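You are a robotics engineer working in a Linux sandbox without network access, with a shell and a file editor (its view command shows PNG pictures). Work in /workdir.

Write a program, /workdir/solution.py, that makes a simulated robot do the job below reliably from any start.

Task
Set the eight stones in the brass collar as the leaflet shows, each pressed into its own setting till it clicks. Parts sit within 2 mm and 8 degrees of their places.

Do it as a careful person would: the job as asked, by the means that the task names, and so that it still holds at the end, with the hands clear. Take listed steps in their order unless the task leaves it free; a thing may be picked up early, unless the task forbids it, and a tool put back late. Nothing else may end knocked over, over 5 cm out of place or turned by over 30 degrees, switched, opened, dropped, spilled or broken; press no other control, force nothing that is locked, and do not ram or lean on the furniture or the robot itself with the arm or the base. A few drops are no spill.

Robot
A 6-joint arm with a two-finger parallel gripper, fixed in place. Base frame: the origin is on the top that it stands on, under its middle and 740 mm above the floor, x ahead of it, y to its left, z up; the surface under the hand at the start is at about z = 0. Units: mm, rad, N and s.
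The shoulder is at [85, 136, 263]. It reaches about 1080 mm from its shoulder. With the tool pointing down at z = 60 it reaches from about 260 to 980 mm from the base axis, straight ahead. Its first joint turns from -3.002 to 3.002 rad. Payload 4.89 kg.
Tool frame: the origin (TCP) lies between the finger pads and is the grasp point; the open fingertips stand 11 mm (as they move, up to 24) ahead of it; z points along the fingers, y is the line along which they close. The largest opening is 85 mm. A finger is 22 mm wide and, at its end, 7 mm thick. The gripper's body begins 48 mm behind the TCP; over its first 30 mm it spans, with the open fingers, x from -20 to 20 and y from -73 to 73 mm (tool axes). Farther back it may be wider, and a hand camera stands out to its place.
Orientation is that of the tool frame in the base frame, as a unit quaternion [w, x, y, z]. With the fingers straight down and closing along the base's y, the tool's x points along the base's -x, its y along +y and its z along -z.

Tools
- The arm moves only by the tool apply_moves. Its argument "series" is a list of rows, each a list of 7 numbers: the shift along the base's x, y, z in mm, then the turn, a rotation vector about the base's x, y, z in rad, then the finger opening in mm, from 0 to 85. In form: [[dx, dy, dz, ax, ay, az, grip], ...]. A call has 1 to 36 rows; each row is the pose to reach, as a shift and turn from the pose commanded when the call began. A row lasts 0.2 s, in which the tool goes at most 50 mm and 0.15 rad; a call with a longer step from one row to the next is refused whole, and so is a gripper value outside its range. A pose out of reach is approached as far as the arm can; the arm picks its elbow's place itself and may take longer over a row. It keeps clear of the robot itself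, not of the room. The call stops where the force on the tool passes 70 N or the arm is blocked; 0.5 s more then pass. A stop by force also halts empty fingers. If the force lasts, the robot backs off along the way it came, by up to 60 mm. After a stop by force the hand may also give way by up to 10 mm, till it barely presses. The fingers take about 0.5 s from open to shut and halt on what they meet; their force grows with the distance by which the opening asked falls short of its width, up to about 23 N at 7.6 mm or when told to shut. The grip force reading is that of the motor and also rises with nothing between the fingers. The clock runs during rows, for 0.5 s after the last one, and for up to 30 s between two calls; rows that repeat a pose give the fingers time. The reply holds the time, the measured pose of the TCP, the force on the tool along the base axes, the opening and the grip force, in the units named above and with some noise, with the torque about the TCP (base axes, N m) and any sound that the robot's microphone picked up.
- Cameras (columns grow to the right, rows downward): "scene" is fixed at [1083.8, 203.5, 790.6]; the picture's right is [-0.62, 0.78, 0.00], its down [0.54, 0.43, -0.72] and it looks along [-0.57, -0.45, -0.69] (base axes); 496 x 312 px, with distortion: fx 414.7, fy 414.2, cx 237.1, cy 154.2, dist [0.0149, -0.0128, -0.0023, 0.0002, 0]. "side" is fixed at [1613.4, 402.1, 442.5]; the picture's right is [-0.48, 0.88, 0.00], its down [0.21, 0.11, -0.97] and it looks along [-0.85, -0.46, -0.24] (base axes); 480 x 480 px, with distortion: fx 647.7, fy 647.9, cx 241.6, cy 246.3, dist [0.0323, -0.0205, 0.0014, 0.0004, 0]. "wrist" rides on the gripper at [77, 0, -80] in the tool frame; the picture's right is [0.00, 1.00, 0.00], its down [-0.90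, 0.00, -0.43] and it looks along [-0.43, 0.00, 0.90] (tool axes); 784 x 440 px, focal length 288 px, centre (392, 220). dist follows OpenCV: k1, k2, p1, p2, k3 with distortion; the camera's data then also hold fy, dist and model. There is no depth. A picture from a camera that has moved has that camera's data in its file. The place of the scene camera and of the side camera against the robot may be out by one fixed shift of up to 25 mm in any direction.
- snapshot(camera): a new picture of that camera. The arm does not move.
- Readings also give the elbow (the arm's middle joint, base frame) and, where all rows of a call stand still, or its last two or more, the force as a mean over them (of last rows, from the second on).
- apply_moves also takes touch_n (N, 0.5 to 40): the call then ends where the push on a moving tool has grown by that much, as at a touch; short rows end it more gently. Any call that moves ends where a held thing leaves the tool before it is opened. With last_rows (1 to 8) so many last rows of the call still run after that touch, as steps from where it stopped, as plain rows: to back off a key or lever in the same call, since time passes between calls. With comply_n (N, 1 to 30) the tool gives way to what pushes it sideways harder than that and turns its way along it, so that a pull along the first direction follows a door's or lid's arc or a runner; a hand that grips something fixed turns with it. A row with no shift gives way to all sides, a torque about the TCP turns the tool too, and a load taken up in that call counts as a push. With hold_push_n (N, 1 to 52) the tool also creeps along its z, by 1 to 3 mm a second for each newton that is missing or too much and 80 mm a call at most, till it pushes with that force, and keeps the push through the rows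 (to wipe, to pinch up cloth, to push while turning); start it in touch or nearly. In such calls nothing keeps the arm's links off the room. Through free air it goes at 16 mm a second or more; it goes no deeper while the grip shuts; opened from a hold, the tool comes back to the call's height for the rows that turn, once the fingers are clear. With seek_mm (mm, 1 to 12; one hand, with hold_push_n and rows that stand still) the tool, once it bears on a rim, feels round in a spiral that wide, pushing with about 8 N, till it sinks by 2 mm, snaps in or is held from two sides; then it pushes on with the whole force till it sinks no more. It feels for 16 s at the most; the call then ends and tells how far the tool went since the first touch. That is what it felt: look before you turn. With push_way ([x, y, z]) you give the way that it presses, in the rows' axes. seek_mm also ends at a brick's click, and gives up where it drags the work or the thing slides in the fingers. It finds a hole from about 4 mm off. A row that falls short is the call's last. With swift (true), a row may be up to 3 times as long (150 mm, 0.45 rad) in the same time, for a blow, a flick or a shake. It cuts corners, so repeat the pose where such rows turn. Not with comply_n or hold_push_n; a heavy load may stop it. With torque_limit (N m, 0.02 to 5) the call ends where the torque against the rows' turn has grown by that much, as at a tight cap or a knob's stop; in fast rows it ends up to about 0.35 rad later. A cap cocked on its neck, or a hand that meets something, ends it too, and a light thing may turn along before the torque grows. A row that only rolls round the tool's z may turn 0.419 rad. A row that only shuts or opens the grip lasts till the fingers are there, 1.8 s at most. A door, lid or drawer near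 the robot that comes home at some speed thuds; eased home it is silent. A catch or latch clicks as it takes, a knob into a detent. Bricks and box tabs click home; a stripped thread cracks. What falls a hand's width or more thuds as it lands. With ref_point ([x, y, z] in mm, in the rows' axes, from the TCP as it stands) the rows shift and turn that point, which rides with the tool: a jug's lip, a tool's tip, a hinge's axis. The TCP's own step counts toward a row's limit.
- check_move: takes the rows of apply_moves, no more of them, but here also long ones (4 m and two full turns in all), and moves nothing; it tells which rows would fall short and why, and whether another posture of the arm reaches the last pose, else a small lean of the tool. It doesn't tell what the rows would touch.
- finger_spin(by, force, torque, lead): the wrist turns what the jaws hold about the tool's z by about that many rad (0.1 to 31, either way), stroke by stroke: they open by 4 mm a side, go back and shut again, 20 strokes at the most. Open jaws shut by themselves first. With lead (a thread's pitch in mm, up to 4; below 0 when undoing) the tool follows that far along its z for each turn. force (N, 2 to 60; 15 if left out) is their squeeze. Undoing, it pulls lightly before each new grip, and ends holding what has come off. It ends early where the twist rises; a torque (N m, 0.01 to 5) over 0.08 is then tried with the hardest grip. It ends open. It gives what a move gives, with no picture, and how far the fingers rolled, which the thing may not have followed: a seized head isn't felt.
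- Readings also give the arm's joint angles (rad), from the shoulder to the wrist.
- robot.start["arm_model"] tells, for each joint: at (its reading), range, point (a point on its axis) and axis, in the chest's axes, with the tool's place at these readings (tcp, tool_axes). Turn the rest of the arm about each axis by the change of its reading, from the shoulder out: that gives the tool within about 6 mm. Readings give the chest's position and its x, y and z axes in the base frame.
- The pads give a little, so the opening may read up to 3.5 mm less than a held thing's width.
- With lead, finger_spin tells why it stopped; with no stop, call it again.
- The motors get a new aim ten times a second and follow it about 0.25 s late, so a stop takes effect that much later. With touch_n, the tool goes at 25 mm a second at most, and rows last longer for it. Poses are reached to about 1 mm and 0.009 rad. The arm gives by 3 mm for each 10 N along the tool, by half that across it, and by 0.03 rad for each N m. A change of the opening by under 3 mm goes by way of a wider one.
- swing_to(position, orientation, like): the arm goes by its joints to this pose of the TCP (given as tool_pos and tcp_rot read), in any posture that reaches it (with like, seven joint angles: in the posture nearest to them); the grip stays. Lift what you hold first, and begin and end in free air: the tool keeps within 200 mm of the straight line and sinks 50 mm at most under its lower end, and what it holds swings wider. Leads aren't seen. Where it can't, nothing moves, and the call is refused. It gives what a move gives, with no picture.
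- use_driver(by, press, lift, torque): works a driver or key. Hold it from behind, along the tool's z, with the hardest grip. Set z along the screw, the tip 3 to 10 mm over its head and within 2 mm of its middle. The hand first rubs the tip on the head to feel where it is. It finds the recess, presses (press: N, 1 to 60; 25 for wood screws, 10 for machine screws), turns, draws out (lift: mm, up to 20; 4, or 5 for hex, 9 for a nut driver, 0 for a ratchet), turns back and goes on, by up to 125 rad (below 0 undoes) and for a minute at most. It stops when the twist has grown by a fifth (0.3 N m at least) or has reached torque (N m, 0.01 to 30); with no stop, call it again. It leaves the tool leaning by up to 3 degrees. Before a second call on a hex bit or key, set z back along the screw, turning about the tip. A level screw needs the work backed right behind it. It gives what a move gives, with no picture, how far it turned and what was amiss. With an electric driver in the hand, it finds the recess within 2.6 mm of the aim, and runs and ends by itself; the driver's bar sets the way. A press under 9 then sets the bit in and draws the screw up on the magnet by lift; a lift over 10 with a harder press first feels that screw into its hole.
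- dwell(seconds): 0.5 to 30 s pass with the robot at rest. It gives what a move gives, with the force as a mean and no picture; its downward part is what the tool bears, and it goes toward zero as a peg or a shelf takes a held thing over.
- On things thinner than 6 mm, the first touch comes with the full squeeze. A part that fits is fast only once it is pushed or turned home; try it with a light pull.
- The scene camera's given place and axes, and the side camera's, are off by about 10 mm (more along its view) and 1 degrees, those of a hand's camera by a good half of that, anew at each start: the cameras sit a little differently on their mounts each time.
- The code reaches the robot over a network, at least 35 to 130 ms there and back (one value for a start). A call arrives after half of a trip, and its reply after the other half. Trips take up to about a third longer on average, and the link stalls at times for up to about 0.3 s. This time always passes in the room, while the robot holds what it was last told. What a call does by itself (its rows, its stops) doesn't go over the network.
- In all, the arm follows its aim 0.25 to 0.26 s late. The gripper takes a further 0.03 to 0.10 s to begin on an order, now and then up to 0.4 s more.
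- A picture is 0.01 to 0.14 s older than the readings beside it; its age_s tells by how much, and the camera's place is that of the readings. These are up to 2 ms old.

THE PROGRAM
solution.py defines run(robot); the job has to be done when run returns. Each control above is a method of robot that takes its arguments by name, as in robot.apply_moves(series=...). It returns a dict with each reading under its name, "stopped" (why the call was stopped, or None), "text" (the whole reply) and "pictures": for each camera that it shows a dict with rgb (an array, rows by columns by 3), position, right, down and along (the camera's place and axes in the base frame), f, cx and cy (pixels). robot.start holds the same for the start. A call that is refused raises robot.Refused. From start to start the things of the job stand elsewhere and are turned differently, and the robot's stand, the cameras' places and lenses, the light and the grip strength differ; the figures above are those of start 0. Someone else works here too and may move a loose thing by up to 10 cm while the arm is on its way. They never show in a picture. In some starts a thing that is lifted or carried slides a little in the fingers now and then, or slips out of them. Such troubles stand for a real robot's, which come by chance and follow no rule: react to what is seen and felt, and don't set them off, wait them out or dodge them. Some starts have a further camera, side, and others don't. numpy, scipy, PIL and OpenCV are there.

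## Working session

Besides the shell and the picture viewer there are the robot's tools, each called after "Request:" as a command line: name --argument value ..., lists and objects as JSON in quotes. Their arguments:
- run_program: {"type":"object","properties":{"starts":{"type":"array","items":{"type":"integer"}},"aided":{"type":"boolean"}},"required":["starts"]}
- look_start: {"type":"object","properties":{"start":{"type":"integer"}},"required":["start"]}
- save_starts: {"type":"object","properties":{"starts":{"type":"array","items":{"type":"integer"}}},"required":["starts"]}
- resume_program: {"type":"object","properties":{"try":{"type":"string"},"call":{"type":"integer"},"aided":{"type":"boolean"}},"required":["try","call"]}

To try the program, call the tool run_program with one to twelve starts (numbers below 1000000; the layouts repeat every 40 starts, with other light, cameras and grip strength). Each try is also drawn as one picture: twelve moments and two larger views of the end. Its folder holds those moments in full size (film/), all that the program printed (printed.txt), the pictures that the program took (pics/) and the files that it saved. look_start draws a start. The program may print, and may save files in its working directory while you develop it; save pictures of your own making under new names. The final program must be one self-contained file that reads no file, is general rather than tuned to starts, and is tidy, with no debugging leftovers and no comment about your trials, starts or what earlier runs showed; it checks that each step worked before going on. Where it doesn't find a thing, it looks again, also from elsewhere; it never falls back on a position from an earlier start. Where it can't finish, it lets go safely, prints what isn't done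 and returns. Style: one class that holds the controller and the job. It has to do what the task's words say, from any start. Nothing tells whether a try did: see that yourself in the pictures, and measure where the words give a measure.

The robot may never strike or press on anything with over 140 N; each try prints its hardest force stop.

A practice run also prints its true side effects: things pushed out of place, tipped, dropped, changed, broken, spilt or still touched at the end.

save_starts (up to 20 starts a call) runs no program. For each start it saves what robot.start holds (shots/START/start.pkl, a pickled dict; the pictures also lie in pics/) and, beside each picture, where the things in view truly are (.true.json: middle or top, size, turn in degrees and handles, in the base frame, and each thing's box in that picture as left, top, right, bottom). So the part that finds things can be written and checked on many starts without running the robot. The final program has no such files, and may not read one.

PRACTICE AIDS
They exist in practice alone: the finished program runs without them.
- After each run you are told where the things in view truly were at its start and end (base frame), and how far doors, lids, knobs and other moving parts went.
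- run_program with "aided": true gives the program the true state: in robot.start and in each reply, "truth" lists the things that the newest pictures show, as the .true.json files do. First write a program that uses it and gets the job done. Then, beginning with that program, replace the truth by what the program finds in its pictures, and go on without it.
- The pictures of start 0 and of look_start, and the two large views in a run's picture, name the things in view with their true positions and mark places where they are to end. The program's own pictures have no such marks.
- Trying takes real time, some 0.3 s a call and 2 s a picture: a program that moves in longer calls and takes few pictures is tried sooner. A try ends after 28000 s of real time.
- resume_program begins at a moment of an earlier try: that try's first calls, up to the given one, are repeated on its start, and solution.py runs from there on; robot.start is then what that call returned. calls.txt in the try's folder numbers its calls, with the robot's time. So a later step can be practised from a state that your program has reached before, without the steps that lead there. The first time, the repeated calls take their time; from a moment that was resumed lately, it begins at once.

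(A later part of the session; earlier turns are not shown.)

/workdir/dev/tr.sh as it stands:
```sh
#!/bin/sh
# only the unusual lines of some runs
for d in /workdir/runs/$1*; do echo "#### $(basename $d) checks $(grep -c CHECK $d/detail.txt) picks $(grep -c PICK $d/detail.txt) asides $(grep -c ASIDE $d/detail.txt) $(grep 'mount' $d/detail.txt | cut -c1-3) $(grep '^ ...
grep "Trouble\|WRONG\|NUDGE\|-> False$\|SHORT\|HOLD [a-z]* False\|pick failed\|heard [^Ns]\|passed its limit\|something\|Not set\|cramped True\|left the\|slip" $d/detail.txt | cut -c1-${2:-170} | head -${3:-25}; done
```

Request:
run_program --starts '[125,58,3,6,8,9,11,14,15,17,19,20]' --aided true

```text
start 125: the program ran to its end; ended at 474 s after 526 calls; force stops 0; side effects: none; picture: runs/028_start125/film.png
truly, at the start (base frame, mm): oval turquoise stone middle [197.0, -719.0, 7.0], turned 127.0 degrees; teardrop amber stone middle [10.0, -363.0, 11.0], turned -93.0 degrees; six-sided coral stone middle [277.0, -313.0, 7.0], turned 23.0 degrees; six-sided coral stone middle [409.0, -598.0, 11.0], turned 135.0 degrees; square lapis stone middle [450.0, -844.0, 7.0], turned 126.0 degrees; square lapis stone middle [33.0, -480.0, 7.0], turned 11.0 degrees; round jade stone middle [259.0, -803.0, 7.0], turned -62.0 degrees; round jade stone middle [-60.0, -518.0, 7.0], turned -175.0 degrees
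truly, at the end (base frame, mm): oval turquoise stone middle [208.0, -499.0, 23.0], turned 136.0 degrees; teardrop amber stone middle [238.0, -469.0, 23.0], turned 137.0 degrees; six-sided coral stone middle [172.0, -482.0, 23.0], turned 136.0 degrees; six-sided coral stone middle [225.0, -534.0, 23.0], turned 76.0 degrees; square lapis stone middle [228.0, -570.0, 23.0], turned 135.0 degrees; square lapis stone middle [137.0, -480.0, 23.0], turned 46.0 degrees; round jade stone middle [108.0, -493.0, 23.0], turned -144.0 degrees; round jade stone middle [216.0, -599.0, 23.0], turned -93.0 degrees; brass collar middle [175.0, -533.0, 17.0], turned 136.0 degrees; stone tray middle [394.0, -612.0, 5.0], turned 155.0 degrees; leaflet middle [32.0, -806.0, 133.0], turned 136.0 degrees; stone tray middle [-10.0, -316.0, 5.0], turned 151.0 degrees
All eight stones are set.
END t 473.7 clicks 8 looks 56

start 58: the program ran to its end; ended at 373 s after 416 calls; force stops 0; side effects: none; picture: runs/028_start58/film.png
truly, at the start (base frame, mm): oval turquoise stone middle [-20.0, -824.0, 11.0], turned 8.0 degrees; teardrop amber stone middle [-12.0, -277.0, 7.0], turned 88.0 degrees; six-sided coral stone middle [281.0, -387.0, 7.0], turned -123.0 degrees; six-sided coral stone middle [188.0, -825.0, 7.0], turned 172.0 degrees; square lapis stone middle [164.0, -669.0, 7.0], turned 126.0 degrees; square lapis stone middle [112.0, -343.0, 7.0], turned -123.0 degrees; round jade stone middle [302.0, -541.0, 7.0], turned -58.0 degrees; round jade stone middle [162.0, -358.0, 7.0], turned 168.0 degrees; brass collar middle [97.0, -500.0, 17.0], turned 90.0 degrees; leaflet middle [-218.0, -515.0, 133.0], turned 87.0 degrees; stone tray middle [36.0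, -792.0, 5.0], turned 90.0 degrees; stone tray middle [110.0, -240.0, 5.0], turned 90.0 degrees
truly, at the end (base frame, mm): oval turquoise stone middle [144.0, -499.0, 23.0], turned 90.0 degrees; teardrop amber stone middle [187.0, -499.0, 23.0], turned 89.0 degrees; six-sided coral stone middle [132.0, -537.0, 23.0], turned 150.0 degrees; six-sided coral stone middle [132.0, -462.0, 23.0], turned -149.0 degrees; square lapis stone middle [108.0, -563.0, 23.0], turned 180.0 degrees; square lapis stone middle [108.0, -435.0, 23.0], turned -90.0 degrees; round jade stone middle [79.0, -424.0, 23.0], turned -146.0 degrees; round jade stone middle [79.0, -574.0, 23.0], turned -93.0 degrees; brass collar middle [98.0, -499.0, 17.0], turned 90.0 degrees; stone tray middle [110.0, -240.0, 5.0], turned 90.0 degrees; leaflet middle [-218.0, -515.0, 133.0], turned 87.0 degrees; stone tray middle [36.0, -792.0, 5.0], turned 90.0 degrees
All eight stones are set.
END t 372.6 clicks 8 looks 46

start 3: the program ran to its end; ended at 481 s after 516 calls; force stops 0; side effects: none; picture: runs/028_start3/film.png
truly, at the start (base frame, mm): oval turquoise stone middle [742.0, -308.0, 11.0], turned -94.0 degrees; teardrop amber stone middle [351.0, -137.0, 7.0], turned 91.0 degrees; six-sided coral stone middle [275.0, -397.0, 7.0], turned -161.0 degrees; six-sided coral stone middle [756.0, -262.0, 11.0], turned -88.0 degrees; square lapis stone middle [677.0, -73.0, 7.0], turned -158.0 degrees; square lapis stone middle [301.0, -139.0, 7.0], turned -23.0 degrees; round jade stone middle [596.0, -393.0, 7.0], turned -98.0 degrees; round jade stone middle [241.0, -140.0, 7.0], turned -91.0 degrees; leaflet middle [509.0, -544.0, 133.0], turned -175.0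 degrees; brass collar middle [450.0, -302.0, 17.0], turned 180.0 degrees; stone tray middle [190.0, -290.0, 5.0], turned 180.0 degrees
truly, at the end (base frame, mm): oval turquoise stone middle [450.0, -255.0, 23.0], turned 179.0 degrees; teardrop amber stone middle [449.0, -212.0, 23.0], turned -180.0 degrees; six-sided coral stone middle [487.0, -267.0, 23.0], turned 179.0 degrees; six-sided coral stone middle [412.0, -267.0, 23.0], turned -179.0 degrees; square lapis stone middle [514.0, -291.0, 23.0], turned -90.0 degrees; square lapis stone middle [386.0, -291.0, 23.0], turned -90.0 degrees; round jade stone middle [375.0, -320.0, 23.0], turned 175.0 degrees; round jade stone middle [525.0, -320.0, 23.0], turned 70.0 degrees; brass collar middle [450.0, -301.0, 17.0], turned -180.0 degrees; leaflet middle [509.0, -544.0, 133.0], turned -175.0 degrees; stone tray middle [710.0, -290.0, 5.0], turned -180.0 degrees; stone tray middle [190.0, -290.0, 5.0], turned 180.0 degrees
All eight stones are set.
END t 481.1 clicks 8 looks 61

start 6: the program ran to its end; ended at 376 s after 398 calls; force stops 0; side effects: none; picture: runs/028_start6/film.png
truly, at the start (base frame, mm): oval turquoise stone middle [495.0, -421.0, 7.0], turned 63.0 degrees; teardrop amber stone middle [446.0, -177.0, 7.0], turned -10.0 degrees; six-sided coral stone middle [248.0, -260.0, 7.0], turned -96.0 degrees; six-sided coral stone middle [651.0, -289.0, 7.0], turned 129.0 degrees; square lapis stone middle [478.0, -600.0, 7.0], turned 157.0 degrees; square lapis stone middle [495.0, -118.0, 7.0], turned -131.0 degrees; round jade stone middle [509.0, -492.0, 11.0], turned -48.0 degrees; round jade stone middle [125.0, -243.0, 7.0], turned -137.0 degrees; brass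 collar middle [387.0, -320.0, 17.0], turned 135.0 degrees; stone tray middle [212.0, -127.0, 5.0], turned 135.0 degrees
truly, at the end (base frame, mm): oval turquoise stone middle [420.0, -286.0, 23.0], turned 136.0 degrees; teardrop amber stone middle [451.0, -255.0, 23.0], turned 135.0 degrees; six-sided coral stone middle [438.0, -321.0, 23.0], turned -166.0 degrees; six-sided coral stone middle [385.0, -268.0, 23.0], turned 16.0 degrees; square lapis stone middle [440.0, -357.0, 23.0], turned -135.0 degrees; square lapis stone middle [350.0, -266.0, 23.0], turned 135.0 degrees; round jade stone middle [321.0, -279.0, 23.0], turned -91.0 degrees; round jade stone middle [428.0, -385.0, 23.0], turned 72.0 degrees; brass collar middle [388.0, -319.0, 17.0], turned 135.0 degrees; stone tray middle [212.0, -127.0, 5.0], turned 135.0 degrees; leaflet middle [197.0, -518.0, 133.0], turned 132.0 degrees; stone tray middle [580.0, -495.0, 5.0], turned 135.0 degrees
All eight stones are set.
END t 376.1 clicks 8 looks 49

start 8: the program ran to its end; ended at 403 s after 436 calls; force stops 0; side effects: none; picture: runs/028_start8/film.png
truly, at the start (base frame, mm): oval turquoise stone middle [542.0, -648.0, 7.0], turned -38.0 degrees; teardrop amber stone middle [209.0, -294.0, 7.0], turned -56.0 degrees; six-sided coral stone middle [332.0, 49.0, 7.0], turned -7.0 degrees; six-sided coral stone middle [508.0, -474.0, 11.0], turned 73.0 degrees; square lapis stone middle [436.0, -511.0, 7.0], turned -89.0 degrees; square lapis stone middle [464.0, -150.0, 7.0], turned -46.0 degrees; round jade stone middle [641.0, -313.0, 7.0], turned -146.0 degrees; round jade stone middle [248.0, -271.0, 7.0], turned 80.0 degrees; brass collar middle [387.0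, -320.0, 17.0], turned 135.0 degrees; stone tray middle [580.0, -495.0, 5.0], turned 135.0 degrees
truly, at the end (base frame, mm): oval turquoise stone middle [421.0, -286.0, 23.0], turned -45.0 degrees; teardrop amber stone middle [452.0, -256.0, 23.0], turned 134.0 degrees; six-sided coral stone middle [386.0, -269.0, 23.0], turned 75.0 degrees; six-sided coral stone middle [439.0, -322.0, 23.0], turned -105.0 degrees; square lapis stone middle [441.0, -357.0, 23.0], turned 45.0 degrees; square lapis stone middle [350.0, -267.0, 23.0], turned -136.0 degrees; round jade stone middle [322.0, -279.0, 23.0], turned 122.0 degrees; round jade stone middle [428.0, -386.0, 23.0], turned 163.0 degrees; brass collar middle [388.0, -319.0, 17.0], turned 135.0 degrees; stone tray middle [580.0, -495.0, 5.0], turned 135.0 degrees; leaflet middle [177.0, -523.0, 133.0], turned 139.0 degrees; stone tray middle [212.0, -127.0, 5.0], turned 135.0 degrees
All eight stones are set.
END t 403.3 clicks 8 looks 50

start 9: the program ran to its end; ended at 403 s after 420 calls; force stops 0; side effects: none; picture: runs/028_start9/film.png
truly, at the start (base frame, mm): oval turquoise stone middle [771.0, -305.0, 11.0], turned -82.0 degrees; teardrop amber stone middle [304.0, -43.0, 7.0], turned -52.0 degrees; six-sided coral stone middle [360.0, -313.0, 7.0], turned -24.0 degrees; six-sided coral stone middle [668.0, -267.0, 7.0], turned 5.0 degrees; square lapis stone middle [516.0, -75.0, 7.0], turned 13.0 degrees; square lapis stone middle [432.0, -52.0, 7.0], turned -152.0 degrees; round jade stone middle [717.0, -136.0, 7.0], turned -59.0 degrees; round jade stone middle [279.0, -102.0, 7.0], turned -67.0 degrees; stone tray middle [240.0, -240.0, 5.0], turned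 180.0 degrees; leaflet middle [508.0, -518.0, 133.0], turned 169.0 degrees; brass collar middle [500.0, -252.0, 17.0], turned 180.0 degrees; pack of brass sheet middle [70.0, -610.0, 25.0], turned -177.0 degrees
truly, at the end (base frame, mm): oval turquoise stone middle [500.0, -205.0, 23.0], turned 1.0 degrees; teardrop amber stone middle [500.0, -162.0, 23.0], turned 179.0 degrees; six-sided coral stone middle [463.0, -218.0, 23.0], turned 180.0 degrees; six-sided coral stone middle [538.0, -217.0, 23.0], turned -60.0 degrees; square lapis stone middle [436.0, -241.0, 23.0], turned 0.0 degrees; square lapis stone middle [564.0, -241.0, 23.0], turned 0.0 degrees; round jade stone middle [425.0, -270.0, 23.0], turned -147.0 degrees; round jade stone middle [576.0, -270.0, 23.0], turned 65.0 degrees; brass collar middle [500.0, -251.0, 17.0], turned -180.0 degrees; leaflet middle [508.0, -518.0, 133.0], turned 169.0 degrees; stone tray middle [240.0, -240.0, 5.0], turned 180.0 degrees; stone tray middle [796.0, -277.0, 5.0], turned 175.0 degrees
All eight stones are set.
END t 403.2 clicks 8 looks 49

start 11: the program ran to its end; ended at 393 s after 404 calls; force stops 0; side effects: none; picture: runs/028_start11/film.png
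truly, at the start (base frame, mm): oval turquoise stone middle [816.0, -96.0, 7.0], turned -96.0 degrees; teardrop amber stone middle [263.0, -87.0, 7.0], turned -128.0 degrees; six-sided coral stone middle [247.0, -393.0, 7.0], turned -25.0 degrees; six-sided coral stone middle [551.0, -73.0, 7.0], turned 93.0 degrees; square lapis stone middle [686.0, -404.0, 7.0], turned -162.0 degrees; square lapis stone middle [315.0, -257.0, 7.0], turned 129.0 degrees; round jade stone middle [695.0, -161.0, 7.0], turned 90.0 degrees; round jade stone middle [267.0, -338.0, 7.0], turned -57.0 degrees; stone tray middle [710.0, -290.0, 5.0], turned -180.0 degrees; brass collar middle [450.0, -302.0, 17.0], turned 180.0 degrees
truly, at the end (base frame, mm): oval turquoise stone middle [451.0, -255.0, 23.0], turned -178.0 degrees; teardrop amber stone middle [451.0, -212.0, 23.0], turned -177.0 degrees; six-sided coral stone middle [413.0, -268.0, 23.0], turned 0.0 degrees; six-sided coral stone middle [488.0, -268.0, 23.0], turned 60.0 degrees; square lapis stone middle [515.0, -292.0, 23.0], turned 1.0 degrees; square lapis stone middle [387.0, -292.0, 23.0], turned -91.0 degrees; round jade stone middle [526.0, -321.0, 23.0], turned -81.0 degrees; round jade stone middle [375.0, -321.0, 23.0], turned 34.0 degrees; brass collar middle [451.0, -302.0, 17.0], turned -180.0 degrees; leaflet middle [515.0, -568.0, 133.0], turned 176.0 degrees; stone tray middle [710.0, -290.0, 5.0], turned -180.0 degrees; stone tray middle [172.0, -316.0, 5.0], turned 155.0 degrees
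All eight stones are set.
END t 393.2 clicks 8 looks 47

start 14: the program crashed; ended at 372 s after 435 calls; force stops 0; side effects: none; picture: runs/028_start14/film.png
truly, at the start (base frame, mm): oval turquoise stone middle [55.0, -709.0, 7.0], turned 18.0 degrees; teardrop amber stone middle [309.0, -358.0, 7.0], turned 45.0 degrees; six-sided coral stone middle [281.0, -261.0, 7.0], turned -97.0 degrees; six-sided coral stone middle [-19.0, -879.0, 7.0], turned -37.0 degrees; square lapis stone middle [61.0, -645.0, 7.0], turned -138.0 degrees; square lapis stone middle [147.0, -281.0, 11.0], turned 68.0 degrees; round jade stone middle [230.0, -657.0, 7.0], turned -46.0 degrees; round jade stone middle [57.0, -360.0, 7.0], turned 12.0 degrees; brass collar middle [148.0, -500.0, 17.0], turned 90.0 degrees; leaflet middle [-103.0, -568.0, 133.0], turned 95.0 degrees; stone tray middle [160.0, -760.0, 5.0], turned 90.0 degrees; stone tray middle [152.0, -214.0, 5.0], turned 71.0 degrees
truly, at the end (base frame, mm): oval turquoise stone middle [195.0, -499.0, 23.0], turned 90.0 degrees; teardrop amber stone middle [238.0, -499.0, 23.0], turned 91.0 degrees; six-sided coral stone middle [182.0, -537.0, 23.0], turned -150.0 degrees; six-sided coral stone middle [182.0, -462.0, 23.0], turned 30.0 degrees; square lapis stone middle [158.0, -563.0, 23.0], turned -90.0 degrees; square lapis stone middle [143.0, -195.0, 11.0], turned 50.0 degrees; round jade stone middle [230.0, -657.0, 7.0], turned -46.0 degrees; round jade stone middle [57.0, -360.0, 7.0], turned 12.0 degrees; stone tray middle [152.0, -214.0, 5.0], turned 71.0 degrees; brass collar middle [148.0, -499.0, 17.0], turned 90.0 degrees; pack of brass sheet middle [-210.0, -70.0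, 25.0], turned 93.0 degrees; leaflet middle [-103.0, -568.0, 133.0], turned 95.0 degrees
END t 372.2 clicks 5 looks 56
Traceback (most recent call last):
  File "solution.py", line 1506, in run
    try: d.run()
         ~~~~~^^
  File "solution.py", line 1410, in run
    if self.attempt(self.set_stone, kind) and not self.missing():
       ~~~~~~~~~~~~^^^^^^^^^^^^^^^^^^^^^^
  File "solution.py", line 1384, in attempt
    step(*arguments)
    ~~~~^^^^^^^^^^^^
  File "solution.py", line 1487, in set_stone
    print(f"== t={self.t} {kind} clicks {self.clicks}"); super().set_stone(kind)
                                                         ~~~~~~~~~~~~~~~~~^^^^^^
  File "solution.py", line 1341, in set_stone
    grasp = self.approach(stone)
  File "solution.py", line 1179, in approach
    if self.travel(raised(grasp.tool, 24), grasp.tool, grasp.opening + 6):
       ~~~~~~~~~~~^^^^^^^^^^^^^^^^^^^^^^^^^^^^^^^^^^^^^^^^^^^^^^^^^^^^^^^
  File "solution.py", line 803, in travel
    legs = self.route(goal, then)
  File "solution.py", line 791, in route
    if np.abs(np.diff([posture(pose)[0] for pose in poses + [goal]], axis=0)).max() > 1:
                       ~~~~~~~~~~~~~^^^
TypeError: 'NoneType' object is not subscriptable

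start 15: the program ran to its end; ended at 372 s after 394 calls; force stops 0; side effects: none; picture: runs/028_start15/film.png
truly, at the start (base frame, mm): oval turquoise stone middle [478.0, -417.0, 7.0], turned -106.0 degrees; teardrop amber stone middle [447.0, 20.0, 7.0], turned -162.0 degrees; six-sided coral stone middle [241.0, -329.0, 7.0], turned 1.0 degrees; six-sided coral stone middle [467.0, -559.0, 7.0], turned -10.0 degrees; square lapis stone middle [661.0, -356.0, 7.0], turned -123.0 degrees; square lapis stone middle [406.0, -33.0, 7.0], turned -105.0 degrees; round jade stone middle [662.0, -498.0, 11.0], turned 82.0 degrees; round jade stone middle [404.0, -105.0, 7.0], turned 140.0 degrees; brass collar middle [423.0, -284.0, 17.0], turned 135.0 degrees; stone tray middle [248.0, -92.0, 5.0], turned 135.0 degrees; stone tray middle [615.0, -459.0, 5.0], turned 135.0 degrees; leaflet middle [146.0, -439.0, 133.0], turned 132.0 degrees
truly, at the end (base frame, mm): oval turquoise stone middle [456.0, -251.0, 23.0], turned -45.0 degrees; teardrop amber stone middle [487.0, -220.0, 23.0], turned 134.0 degrees; six-sided coral stone middle [474.0, -286.0, 23.0], turned 74.0 degrees; six-sided coral stone middle [421.0, -234.0, 23.0], turned 75.0 degrees; square lapis stone middle [476.0, -322.0, 23.0], turned 46.0 degrees; square lapis stone middle [385.0, -231.0, 23.0], turned 135.0 degrees; round jade stone middle [464.0, -350.0, 23.0], turned 32.0 degrees; round jade stone middle [357.0, -244.0, 23.0], turned 44.0 degrees; brass collar middle [424.0, -284.0, 17.0], turned 135.0 degrees; stone tray middle [615.0, -459.0, 5.0], turned 135.0 degrees; stone tray middle [248.0, -92.0, 5.0], turned 135.0 degrees; leaflet middle [146.0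, -439.0, 133.0], turned 132.0 degrees
All eight stones are set.
END t 372.1 clicks 8 looks 47

start 17: the program ran to its end; ended at 354 s after 396 calls; force stops 0; side effects: none; picture: runs/028_start17/film.png
truly, at the start (base frame, mm): oval turquoise stone middle [576.0, -81.0, 7.0], turned -69.0 degrees; teardrop amber stone middle [385.0, -92.0, 7.0], turned 111.0 degrees; six-sided coral stone middle [290.0, -425.0, 7.0], turned -163.0 degrees; six-sided coral stone middle [581.0, -426.0, 7.0], turned -147.0 degrees; square lapis stone middle [875.0, -336.0, 7.0], turned 92.0 degrees; square lapis stone middle [193.0, -278.0, 11.0], turned -103.0 degrees; round jade stone middle [750.0, -396.0, 7.0], turned 31.0 degrees; round jade stone middle [294.0, -242.0, 7.0], turned 46.0 degrees
truly, at the end (base frame, mm): oval turquoise stone middle [450.0, -255.0, 23.0], turned 0.0 degrees; teardrop amber stone middle [451.0, -212.0, 23.0], turned -180.0 degrees; six-sided coral stone middle [488.0, -268.0, 23.0], turned -1.0 degrees; six-sided coral stone middle [413.0, -267.0, 23.0], turned 0.0 degrees; square lapis stone middle [514.0, -291.0, 23.0], turned -90.0 degrees; square lapis stone middle [386.0, -291.0, 23.0], turned 0.0 degrees; round jade stone middle [375.0, -320.0, 23.0], turned -81.0 degrees; round jade stone middle [526.0, -320.0, 23.0], turned 64.0 degrees; brass collar middle [450.0, -301.0, 17.0], turned 180.0 degrees; leaflet middle [416.0, -585.0, 133.0], turned -172.0 degrees; stone tray middle [710.0, -290.0, 5.0], turned -180.0 degrees; stone tray middle [141.0, -301.0, 5.0], turned 174.0 degrees
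All eight stones are set.
END t 353.6 clicks 8 looks 48

start 19: the program ran to its end; ended at 444 s after 494 calls; force stops 0; side effects: none; picture: runs/028_start19/film.png
truly, at the start (base frame, mm): oval turquoise stone middle [742.0, -256.0, 7.0], turned -124.0 degrees; teardrop amber stone middle [284.0, -191.0, 7.0], turned 88.0 degrees; six-sided coral stone middle [303.0, -441.0, 7.0], turned 37.0 degrees; six-sided coral stone middle [757.0, -456.0, 11.0], turned -4.0 degrees; square lapis stone middle [529.0, -165.0, 7.0], turned 165.0 degrees; square lapis stone middle [43.0, -273.0, 7.0], turned -155.0 degrees; round jade stone middle [377.0, -125.0, 7.0], turned -50.0 degrees; round jade stone middle [241.0, -413.0, 7.0], turned -59.0 degrees; pack of brass sheet middle [20.0, -660.0, 25.0], turned -177.0 degrees; leaflet middle [484.0, -601.0, 133.0], turned -179.0 degrees; stone tray middle [190.0, -290.0, 5.0], turned 180.0 degrees
truly, at the end (base frame, mm): oval turquoise stone middle [450.0, -255.0, 23.0], turned 0.0 degrees; teardrop amber stone middle [450.0, -212.0, 23.0], turned 180.0 degrees; six-sided coral stone middle [413.0, -267.0, 23.0], turned 60.0 degrees; six-sided coral stone middle [488.0, -268.0, 23.0], turned -2.0 degrees; square lapis stone middle [386.0, -291.0, 23.0], turned 89.0 degrees; square lapis stone middle [514.0, -291.0, 23.0], turned 180.0 degrees; round jade stone middle [375.0, -320.0, 23.0], turned -140.0 degrees; round jade stone middle [526.0, -320.0, 23.0], turned -16.0 degrees; brass collar middle [450.0, -301.0, 17.0], turned 180.0 degrees; stone tray middle [190.0, -290.0, 5.0], turned 180.0 degrees; stone tray middle [690.0, -402.0, 5.0], turned -178.0 degrees; leaflet middle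 [484.0, -601.0, 133.0], turned -179.0 degrees
All eight stones are set.
END t 444.4 clicks 8 looks 58

start 20: the program ran to its end; ended at 361 s after 395 calls; force stops 0; side effects: none; picture: runs/028_start20/film.png
truly, at the start (base frame, mm): oval turquoise stone middle [513.0, -93.0, 7.0], turned 118.0 degrees; teardrop amber stone middle [223.0, -147.0, 7.0], turned -63.0 degrees; six-sided coral stone middle [295.0, -341.0, 7.0], turned -170.0 degrees; six-sided coral stone middle [811.0, -255.0, 7.0], turned -2.0 degrees; square lapis stone middle [837.0, -412.0, 7.0], turned 123.0 degrees; square lapis stone middle [290.0, -443.0, 7.0], turned -80.0 degrees; round jade stone middle [724.0, -348.0, 11.0], turned 47.0 degrees; round jade stone middle [404.0, -142.0, 7.0], turned -86.0 degrees; leaflet middle [384.0, -608.0, 133.0], turned 176.0 degrees; pack of brass sheet middle [20.0, -660.0, 25.0], turned -177.0 degrees; stone tray middle [190.0, -290.0, 5.0], turned 180.0 degrees; brass collar middle [450.0, -302.0, 17.0], turned 180.0 degrees
truly, at the end (base frame, mm): oval turquoise stone middle [449.0, -255.0, 23.0], turned -180.0 degrees; teardrop amber stone middle [449.0, -212.0, 23.0], turned 180.0 degrees; six-sided coral stone middle [412.0, -268.0, 23.0], turned -180.0 degrees; six-sided coral stone middle [487.0, -268.0, 23.0], turned 179.0 degrees; square lapis stone middle [513.0, -292.0, 23.0], turned 0.0 degrees; square lapis stone middle [385.0, -291.0, 23.0], turned -180.0 degrees; round jade stone middle [525.0, -321.0, 23.0], turned 105.0 degrees; round jade stone middle [374.0, -320.0, 23.0], turned 177.0 degrees; brass collar middle [449.0, -302.0, 17.0], turned 180.0 degrees; stone tray middle [675.0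, -295.0, 5.0], turned -167.0 degrees; stone tray middle [190.0, -290.0, 5.0], turned 180.0 degrees; leaflet middle [384.0, -608.0, 133.0], turned 176.0 degrees
All eight stones are set.
END t 361.4 clicks 8 looks 50
```

```bash
cd /workdir; sh dev/tr.sh 028
```

```text
#### 028_start11 checks 0 picks 9 asides 1 10  ] 215.0 [
#### 028_start125 checks 5 picks 12 asides 4 10  ] 215.0 [
#### 028_start14 checks 55 picks 6 asides 1 10  ] 215.0 [
   SHORT t: 275.7 tool_pos: [164.5, -229.5, 110.3] tcp_rot: [-0.099, 0.987, -0.053, -0.111] force: [0.1, -0.4, -0.7] torque: [-0.03, 0.02, -0.01] opening: 39.7 grip_force
Trouble: the arm fell short of its aim
   SHORT t: 289.1 tool_pos: [182.1, -224.2, 110.0] tcp_rot: [-0.158, 0.923, 0.338, -0.092] force: [0.7, 1.0, -0.4] torque: [0.0, -0.02, 0.03] opening: 38.8 grip_force: 0.
Trouble: the arm fell short of its aim
   SHORT t: 292.4 tool_pos: [181.7, -223.7, 110.5] tcp_rot: [-0.158, 0.924, 0.335, -0.091] force: [-0.1, 1.0, -0.1] torque: [-0.01, -0.01, -0.01] opening: 85.4 grip_force
Trouble: the arm fell short of its aim
   SHORT t: 309.5 tool_pos: [182.0, -212.9, 112.2] tcp_rot: [-0.325, 0.687, 0.647, -0.059] force: [0.4, -0.3, 0.1] torque: [0.02, 0.02, -0.02] opening: 38.5 grip_force: 0
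Trouble: the arm fell short of its aim
   SHORT t: 323.4 tool_pos: [180.3, -226.3, 110.3] tcp_rot: [-0.145, 0.943, 0.284, -0.095] force: [0.6, -0.7, 0.8] torque: [0.0, 0.02, 0.0] opening: 39.4 grip_force: 0.1 
Trouble: the arm fell short of its aim
   SHORT t: 337.1 tool_pos: [148.7, -250.6, 111.6] tcp_rot: [-0.064, 0.978, -0.166, -0.109] force: [0.4, 0.4, 0.3] torque: [-0.01, -0.02, -0.03] opening: 39.7 grip_force:
Trouble: the arm fell short of its aim
#### 028_start15 checks 0 picks 8 asides 0 10  ] 215.0 [
Trouble: the coral stone is no longer where it was
#### 028_start17 checks 3 picks 8 asides 0 10  ] 215.0 [
   t=141.4 heard pop stop  z 44.8 F [-0.2, 0.3, -0.2] op 33.4
#### 028_start19 checks 5 picks 11 asides 3 10  ] 215.0 [
      HOLD amber False moved [ 2.52  0.2  -0.  ] turn 0.7 q 0.72
   t=246.7 heard None stop stopped in row 14: the held thing left the tool; the command z 67.3 F [0.0, 0.0, 0.0] op 13.6
Trouble: stopped in row 14: the held thing left the tool
#### 028_start20 checks 0 picks 9 asides 1 10  ] 215.0 [
      refit lapis n=2 [282.7 -442.9 55.4 yaw -141.9 tilt 172.5] q 0.04 (free z 41.6 tilt 172 q 0.04) | err [-80.5  32.3  42. ] tilt 0 WRONG
#### 028_start3 checks 2 picks 13 asides 4 10  ] 215.0 [
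   t=232.2 heard None stop stopped in row 1: the held thing left the tool; the commande z 68.4 F [-0.1, 0.1, 0.1] op 8.5
Trouble: stopped in row 1: the held thing left the tool
      refit lapis n=2 [384.8 -291.4 31.0 yaw 30.3 tilt 161.7] q 0.74 (free z 16.6 tilt 162 q 0.74) | err [-1.2  0.9 -1.1] tilt 18 WRONG
      refit lapis n=3 [384.8 -291.3 31.9 yaw 30.3 tilt 163.4] q 0.46 (free z 17.5 tilt 163 q 0.46) | err [-1.   0.8 -0.4] tilt 18 WRONG
#### 028_start58 checks 3 picks 9 asides 1 10  ] 215.0 [
   t=141.3 heard pop stop  z 44.4 F [0.1, -0.7, 0.6] op 31.6
#### 028_start6 checks 0 picks 9 asides 1 10  ] 215.0 [
   t=140.4 heard pop stop  z 44.3 F [-0.1, -0.3, -0.1] op 34.0
Trouble: the jade stone is no longer where it was
#### 028_start8 checks 0 picks 10 asides 2 10  ] 215.0 [
      HOLD amber False moved [ 2.55  0.07 -0.  ] turn 0.0 q 0.50
#### 028_start9 checks 0 picks 10 asides 2 10  ] 215.0 [
```

```bash
cd /workdir && wc -l src/*.py && cat src/build.sh && ls runs | tail -20
```

```text
  309 src/a_model.py
  335 src/b_vision.py
  773 src/c_job.py
   92 src/d_debug.py
   12 src/t_b.py
   16 src/t_off.py
 1537 total
#!/bin/sh
cd /workdir/src
if [ "$1" = final ]; then cat a_model.py b_vision.py c_job.py > ../solution.py; else cat a_model.py b_vision.py c_job.py d_debug.py $1 > ../solution.py; fi
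python -m py_compile ../solution.py && rm -rf ../__pycache__
022_start0
023_start0
024_start0
025_start7
026_start2
026_start7
027_start18
027_start47
028_start11
028_start125
028_start14
028_start15
028_start17
028_start19
028_start20
028_start3
028_start58
028_start6
028_start8
028_start9
```

```bash
cd /workdir && cat src/a_model.py
```

```text
"""Sets the eight stones in the brass collar, in the order of the leaflet.

Lengths are in mm, angles in rad and forces in N. A pose is a 4 x 4 matrix. The board's frame has
its origin on the table under the board's middle, with y toward the pendant.
"""
from itertools import product
from types import SimpleNamespace

import cv2
import numpy as np
from numpy.linalg import inv, norm
from scipy import ndimage
from scipy.spatial.transform import Rotation


# ---------------------------------------------------------------------------------- geometry

def frame(position=(0, 0, 0), turn=(0, 0, 0)):
    pose = np.eye(4)
    pose[:3, :3] = cv2.Rodrigues(np.array(turn, float))[0]
    pose[:3, 3] = position
    return pose


def level(x, y, z, yaw):
    return frame((x, y, z), (0, 0, yaw))


def spun(yaw):
    return level(0, 0, 0, yaw)


def raised(pose, by):
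    return frame((0, 0, by)) @ pose


def apply(pose, points):
    points = np.asarray(points, float)
    return points @ pose[:3, :points.shape[-1]].T + pose[:3, 3]


def turn_between(start, end):
    return Rotation.from_matrix(end[:3, :3] @ start[:3, :3].T).as_rotvec()


def gap_between(one, other):
    """Distance of two poses, seen from above."""
    return norm(one[:2, 3] - other[:2, 3])


def yaw_of(pose):
    return np.arctan2(pose[1, 0], pose[0, 0])


def tilt_of(pose):
    return np.arccos(np.clip(pose[2, 2], -1, 1))


def unit(vectors):
    return vectors / np.maximum(norm(vectors, axis=-1, keepdims=True), 1e-9)


def ellipse(a, b, taper=0.0):
    t = np.arange(48) * np.pi / 24
    return np.c_[a * np.cos(t) * (1 - taper * np.sin(t)), b * np.sin(t)]


def grid(span, step):
    """Points of a square raster about the origin; rows run along y."""
    line = np.arange(-span, span + step / 2, step)
    return np.dstack(np.meshgrid(line, line))


def look_up(raster, step, points):
    """Values of a square raster about the origin; its border holds for all beyond it."""
    last = len(raster) - 1
    index = np.rint(points[..., :2] / step + last / 2).astype(int).clip(0, last)
    return raster[index[..., 1], index[..., 0]]


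def disc(radius):
    return (norm(grid(int(radius), 1), axis=2) <= radius + 0.2).astype(np.uint8)


def box_distance(points, low, high):
    return norm(np.maximum(np.maximum(np.subtract(low, points), points - high), 0), axis=-1)


def robust_fit(residual, x, sigma, rounds=5):
    """Fits x to pixel residuals that hold outliers, with a normal prior about zero."""
    sigma = np.asarray(sigma, float)
    steps = np.diag(np.minimum(sigma, 1) * 1e-3)
    for _ in range(rounds):
        r = residual(x)
        if not len(r):
            break
        slopes = np.stack([(residual(x + h) - r) / h.sum() for h in steps], 1)
        scale = max(0.3, 1.5 * np.median(np.abs(r)))
        weighted = slopes.T / (4 * (scale ** 2 + r ** 2))
        x = x - np.linalg.solve(weighted @ slopes + np.diag(sigma ** -2), weighted @ r + x / sigma ** 2)
    return x


TOOL_DOWN = frame(turn=(0, np.pi, 0))


# ---------------------------------------------------------------------------------- the things

FELT_Z, SEAT_Z, NECK_Z, BEZEL_Z, WALL_Z = 14.0, 16.4, 19.2, 20.2, 21.8
TRAY_Z, TRAY_RIM_Z = 4.0, 9.3
STONE_HEIGHT, GIRDLE_Z = 13.1, 4.8
NECK_CENTRE, NECK_RADIUS = (0, -42.65), 62.7
BOARD_HALF = (104.8, 124.0)
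LEAFLET_HALF, LEAFLET_HEIGHT, LEAFLET_LEAN = 210.0, 265.0, 0.47
PEGBOARD_Y, PEGBOARD_Z, PACKS_Y, PACKS_Z = -405.0, 440.0, -295.0, 95.0

# Rings of a stone as (scale of its outline, height).
DOME = [(1, 0.6), (1, 9.0)] + [(np.cos(t), 9 + 4.3 * np.sin(t)) for t in np.radians([20, 40, 55, 70, 82])]
CROWN = [(1, 0.6), (1, 8.6), (0.6, 13.0)]
TURNED_OVER = frame((0, 0, 2 * GIRDLE_Z), (0, np.pi, 0))


def girdle_grip(outline, yaw, symmetry, flats):
    """Where upright fingers, turned by yaw, close on a stone; square grips are those that line it up."""
    x, y, _ = apply(spun(-yaw), outline).T
    near, far, width = x[y < y.min() + 0.05].mean(), x[y > y.max() - 0.05].mean(), np.ptp(y)
    return SimpleNamespace(pose=level(0, 0, GIRDLE_Z, yaw) @ frame(((near + far) / 2, y.min() + width / 2, 0)) @ TOOL_DOWN,
                           width=width, depth=np.ptp(x), skew=abs(far - near) / width,
                           square=abs(np.sin((yaw + np.pi / 2 - flats) * max(symmetry, 2) / 2)) < 0.01)


def stone_model(outline, rings, places, symmetry, flats):
    """A stone's own axes are the collar's when it is set; flats is a direction across its flat sides."""
    solid = np.vstack([np.c_[outline * scale, np.full(len(outline), z)] for scale, z in rings])
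    yaws, middle = np.arange(12) * np.pi / 6, frame((0, 0, -STONE_HEIGHT / 2))
    rolls = np.arange(4 if symmetry == 1 else 2 if symmetry < 12 else 1) * np.pi / max(symmetry, 2)
    return SimpleNamespace(outline=outline, solid=solid, places=places, symmetry=symmetry, domed=rings is DOME,
                           upright=[spun(yaw) @ middle for yaw in yaws[:max(12 // symmetry, 1)]],
                           tumbled=[spun(yaw) @ frame(turn=(0, over * np.pi / 4, 0)) @ spun(roll - flats) @ middle
                                    for yaw, over, roll in product(yaws, (1, 2, 3), rolls)],
                           grips=[girdle_grip(outline, k * np.pi / 12, symmetry, flats) for k in range(24)])


# In the order of the leaflet's steps.
STONES = {
    "turquoise": stone_model(ellipse(14.8, 19.83), DOME, [(0, 46.4)], 2, 0),
    "amber": stone_model(ellipse(10.42, 13.8, 0.31), DOME, [(0, 89.35)], 1, 0),
    "coral": stone_model(ellipse(13.63, 13.63)[::8], CROWN, [(37.24, 33.84), (-37.24, 33.84)], 6, np.pi / 2),
    "lapis": stone_model(np.vstack([apply(spun(k * np.pi / 2), [(12.58, -1.24), (12.58, 1.24)])[:, :2]
                                    for k in range(4)]), CROWN, [(64.0, 10.25), (-64.0, 10.25)], 4, np.pi / 4),
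    "jade": stone_model(ellipse(8.82, 8.82), DOME, [(75.3, -18.8), (-75.3, -18.8)], 24, 0),
}


def underside(kind, pose):
    """Height of a stone's lowest point."""
    return min(apply(pose, STONES[kind].solid)[:, 2].min(), pose[2, 3])


# The outer edge of the collar's right half, from the pendant's tip on.
COLLAR_EDGE = np.array([
    (0, 108.8), (2.2, 108.5), (5.0, 107.3), (7.4, 105.6), (8.5, 104.5), (12.8, 98.5), (13.6, 97.2), (15.5, 91.5),
    (16.2, 88.6), (16.3, 84.1), (14.7, 78.3), (12.1, 74.7), (9.8, 72.7), (9.2, 71.3), (9.4, 69.7), (10.2, 68.4),
    (13.6, 65.5), (17.1, 60.6), (17.8, 59.3), (20.1, 52.2), (20.5, 49.1), (21.3, 47.8), (22.8, 47.2), (24.4, 47.4),
    (27.7, 50.4), (29.1, 51.0), (44.1, 51.1), (46.9, 50.3), (49.0, 48.3), (54.2, 40.9), (56.2, 35.3), (56.3, 33.8),
    (55.7, 29.3), (56.6, 28.0), (58.1, 27.3), (64.0, 28.5), (67.0, 28.1), (68.3, 27.5), (75.6, 22.2), (81.7, 13.7),
    (82.5, 10.8), (82.0, 7.9), (80.7, 5.3), (76.4, -0.8), (76.2, -2.5), (77.1, -3.9), (82.7, -6.3), (86.1, -9.2),
    (88.5, -13.0), (89.6, -17.3), (89.7, -20.3), (87.9, -25.9), (86.1, -28.3), (82.5, -31.1)])


def collar_outline():
    """Points along the outer and inner edges of the collar's plate, and their outward normals."""
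    length = np.r_[0, np.cumsum(norm(np.diff(COLLAR_EDGE, axis=0), axis=1))]
    marks = np.arange(0.75, length[-1], 1.5)
    before, outer, after = (np.stack([np.interp(marks + d, length, c) for c in COLLAR_EDGE.T], 1)
                            for d in (-0.5, 0, 0.5))
    arc = np.arange(0.012, 1.3, 0.024)
    radial = np.c_[np.sin(arc), np.cos(arc)]
    points = np.vstack([outer, NECK_CENTRE + NECK_RADIUS * radial])
    normals = np.vstack([unit(after - before)[:, ::-1] * (-1, 1), -radial])
    return np.vstack([points, points * (-1, 1)]), np.vstack([normals, normals * (-1, 1)])


def board_raster():
    """The board from above: height, and the brightness and yellowness by which it is recognised."""
    x, y = np.moveaxis(grid(170, BOARD_STEP), 2, 0)
    x = np.abs(x)
    neck = np.hypot(x, y - NECK_CENTRE[1])

    def inside(polygon, grow=0.0):
        corners = np.rint((polygon + 170) / BOARD_STEP).astype(np.int32)
        mask = cv2.fillPoly(np.zeros(x.shape, np.uint8), [corners], 1)
        return cv2.dilate(mask | mask[:, ::-1], disc(grow / BOARD_STEP)) > 0

    raster = np.zeros(x.shape + (3,), np.float32)
    raster[:] = 0, 1, 0.9
    raster[(x < 127) & (np.abs(y + 1.5) < 12.5)] = 3.5, 0.8, 0.4
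    raster[np.hypot(x - 118, y + 2) < 6] = 7.5, 0.8, 0.4
    raster[(x < BOARD_HALF[0]) & (np.abs(y) < BOARD_HALF[1])] = WALL_Z, 0.1, 0.4
    raster[(x < BOARD_HALF[0] - 9.7) & (np.abs(y) < BOARD_HALF[1] - 10)] = FELT_Z, 0.1, 0.15
    raster[inside(np.vstack([COLLAR_EDGE, (70, -35), (0, -35)]))] = SEAT_Z, 0.9, 1.5
    raster[((neck < 69) & (y < -33)) | (np.hypot(x - 19.2, y - 88) < 3.2)] = NECK_Z, 0.6, 0.8
    raster[neck < NECK_RADIUS] = NECK_Z, 0.45, 0.3
    for stone in STONES.values():
        raster[inside(stone.outline + stone.places[0], 3)] = BEZEL_Z, 0.9, 1.5
    return raster


BOARD_STEP = 0.5
BOARD = board_raster()
OUTLINE, OUTLINE_NORMALS = collar_outline()


# ---------------------------------------------------------------------------------- the robot

SHOULDER = np.array([60.0, 0, 263])
UPPER_ARM, FOREARM, ARM_OFFSET, WRIST_LINK, TOOL_LENGTH = 425.0, 392.0, 134.0, 100.0, 242.0
JOINT_LOW = np.array([-2.9, -1.6, 0.15, -1.1, 0.4, -2.97])
JOINT_HIGH = np.array([2.9, 1.9, 2.77, 4.7, 2.74, 2.97])
STAND_PLATE, STAND_FOOT = ((-220, -210, 70), (160, 210, 102)), ((-220, -130, 0), (115, 130, 70))
MAST, MAST_RADIUS = (-100, -170), 33.0
CAMERA = frame((77, 0, -80), (0, -np.radians(25.5), 0)) @ spun(np.pi / 2)
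HAND_SPHERES = np.array([(0, 45, -25, 17), (0, -45, -25, 17), (0, 53, -62, 22), (0, -53, -62, 22), (0, 0, -62, 24),
                         (-30, 0, -90, 25), (0, 0, -105, 42), (0, 0, -150, 45), (0, 0, -195, 42), (0, 0, -250, 50),
                         (78, 0, -86, 23)])


def tool_pose(position, yaw, lean=0.0):
    """Fingers down, then leaned about the line along which they close."""
    return level(*position, yaw) @ TOOL_DOWN @ frame(turn=(0, lean, 0))


def posture(tool):
    """Joint angles and spheres (x, y, z, radius) round the arm, or None if it cannot take the pose."""
    wrist = tool[:3, 3] - TOOL_LENGTH * tool[:3, 2] - SHOULDER
    reach = np.hypot(*wrist[:2])
    if reach <= ARM_OFFSET:
        return None
    pan = np.arctan2(wrist[1], wrist[0]) - np.arcsin(ARM_OFFSET / reach)
    ahead, left = np.array([np.cos(pan), np.sin(pan), 0]), np.array([-np.sin(pan), np.cos(pan), 0])
    link = unit(np.cross(tool[:3, 2], left))
    end = wrist - WRIST_LINK * link - ARM_OFFSET * left
    cosine = (end @ end - UPPER_ARM ** 2 - FOREARM ** 2) / (2 * UPPER_ARM * FOREARM)
    if abs(cosine) >= 1:
        return None
    bend = np.arccos(cosine)
    lift = np.arctan2(end @ ahead, end[2]) - np.arctan2(FOREARM * np.sin(bend), UPPER_ARM + FOREARM * cosine)
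    joints = np.array([pan, lift, bend, lift + bend + np.arctan2(link[2], link @ ahead),
                       np.arccos(tool[:3, 2] @ left), np.arctan2(left @ tool[:3, 0], left @ tool[:3, 1])])
    if (joints < JOINT_LOW).any() or (joints > JOINT_HIGH).any():
        return None
    elbow = UPPER_ARM * (np.sin(lift) * ahead + (0, 0, np.cos(lift)))
    centres = np.vstack([end + ARM_OFFSET * left - 55 * link, end + np.outer((-15, 60, 150), left),
                         np.linspace(end, elbow, 7)[1:], np.linspace(elbow, elbow / 2, 3) + ARM_OFFSET * left])
    return joints, np.c_[centres + SHOULDER, [48] * 9 + [65] * 4]


def tip_ahead(opening):
    """How far the fingertips stand ahead of the TCP."""
    return np.sqrt(57.5 ** 2 - (opening / 2 - 5.5) ** 2) - 33


def finger_hulls(opening):
    """Corners of the convex parts of the hand that its camera sees, in the tool frame."""
    tip, half = tip_ahead(opening), opening / 2
    parts = ([(11, half, half + 7, tip), (11, half, half + 7, tip - 38)],
             [(8, half + 6, half + 10, tip - 9), (14, half, half + 14, tip - 38)],
             [(14, half - 1, half + 34, tip - 39), (20, min(half, 8), 78, -62), (38, 0, 70, -85)])
    return [np.array([(x, side * y, z) for wide, inner, outer, z in part for x in (wide, -wide) for y in (inner, outer)])
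            for side in (1, -1) for part in parts]


def finger_points(shut, opening):
    """Points on the underside of the room that the fingers sweep between two openings."""
    tip, outer = tip_ahead(shut), opening / 2 + 7
    across = np.linspace(shut / 2 + 1, outer, 7)
    points = [(x, y, tip) for x in np.linspace(-11, 11, 12) for y in across]
    points += [(x, y, tip - up) for x in (-11, 11) for y in across[::2] for up in (3, 6, 10, 15, 22, 30)]
    points += [(x, outer + 2 + up / 8, tip - up) for x in np.linspace(-9, 9, 7) for up in (8, 14, 22)]
    return np.vstack([points, np.multiply(points, (1, -1, 1))])


def path_between(start, end, arc=False, pace=40.0):
    """Poses from start to end, straight or round the base; the wrist turns the way its joint allows."""
    def split(pose):
        axis = np.cross((0, 0, -1), pose[:3, 2])
        tilt = unit(axis) * np.arctan2(norm(axis), -pose[2, 2])
        x, y, z = pose[:3, 3] - SHOULDER
        place = (np.hypot(x, y), np.arctan2(y, x), z) if arc else (x, y, z)
        return np.r_[place, tilt, yaw_of(frame(turn=-tilt) @ pose @ TOOL_DOWN)]

    def join(values):
        a, b, z = values[:3]
        place = (a * np.cos(b), a * np.sin(b), z) if arc else (a, b, z)
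        return frame(SHOULDER + place, values[3:6]) @ spun(values[6]) @ TOOL_DOWN

    first, last = split(start), split(end)
    arms = posture(start), posture(end)
    wanted = 0.0
    if all(arms):
        change = arms[1][0] - arms[0][0]
        wanted = change[0] - change[5]
    last[6] += 2 * np.pi * np.round((wanted - last[6] + first[6]) / (2 * np.pi))
    probes = np.array([join(values)[:3, 3] for values in np.linspace(first, last, 9)])
    length = 8 * norm(np.diff(probes, axis=0), axis=1).max()
    count = int(max(length / pace, (norm(last[3:6] - first[3:6]) + abs(last[6] - first[6])) / 0.135)) + 1
    return [join(values) for values in np.linspace(first, last, count + 1)[1:]]
```

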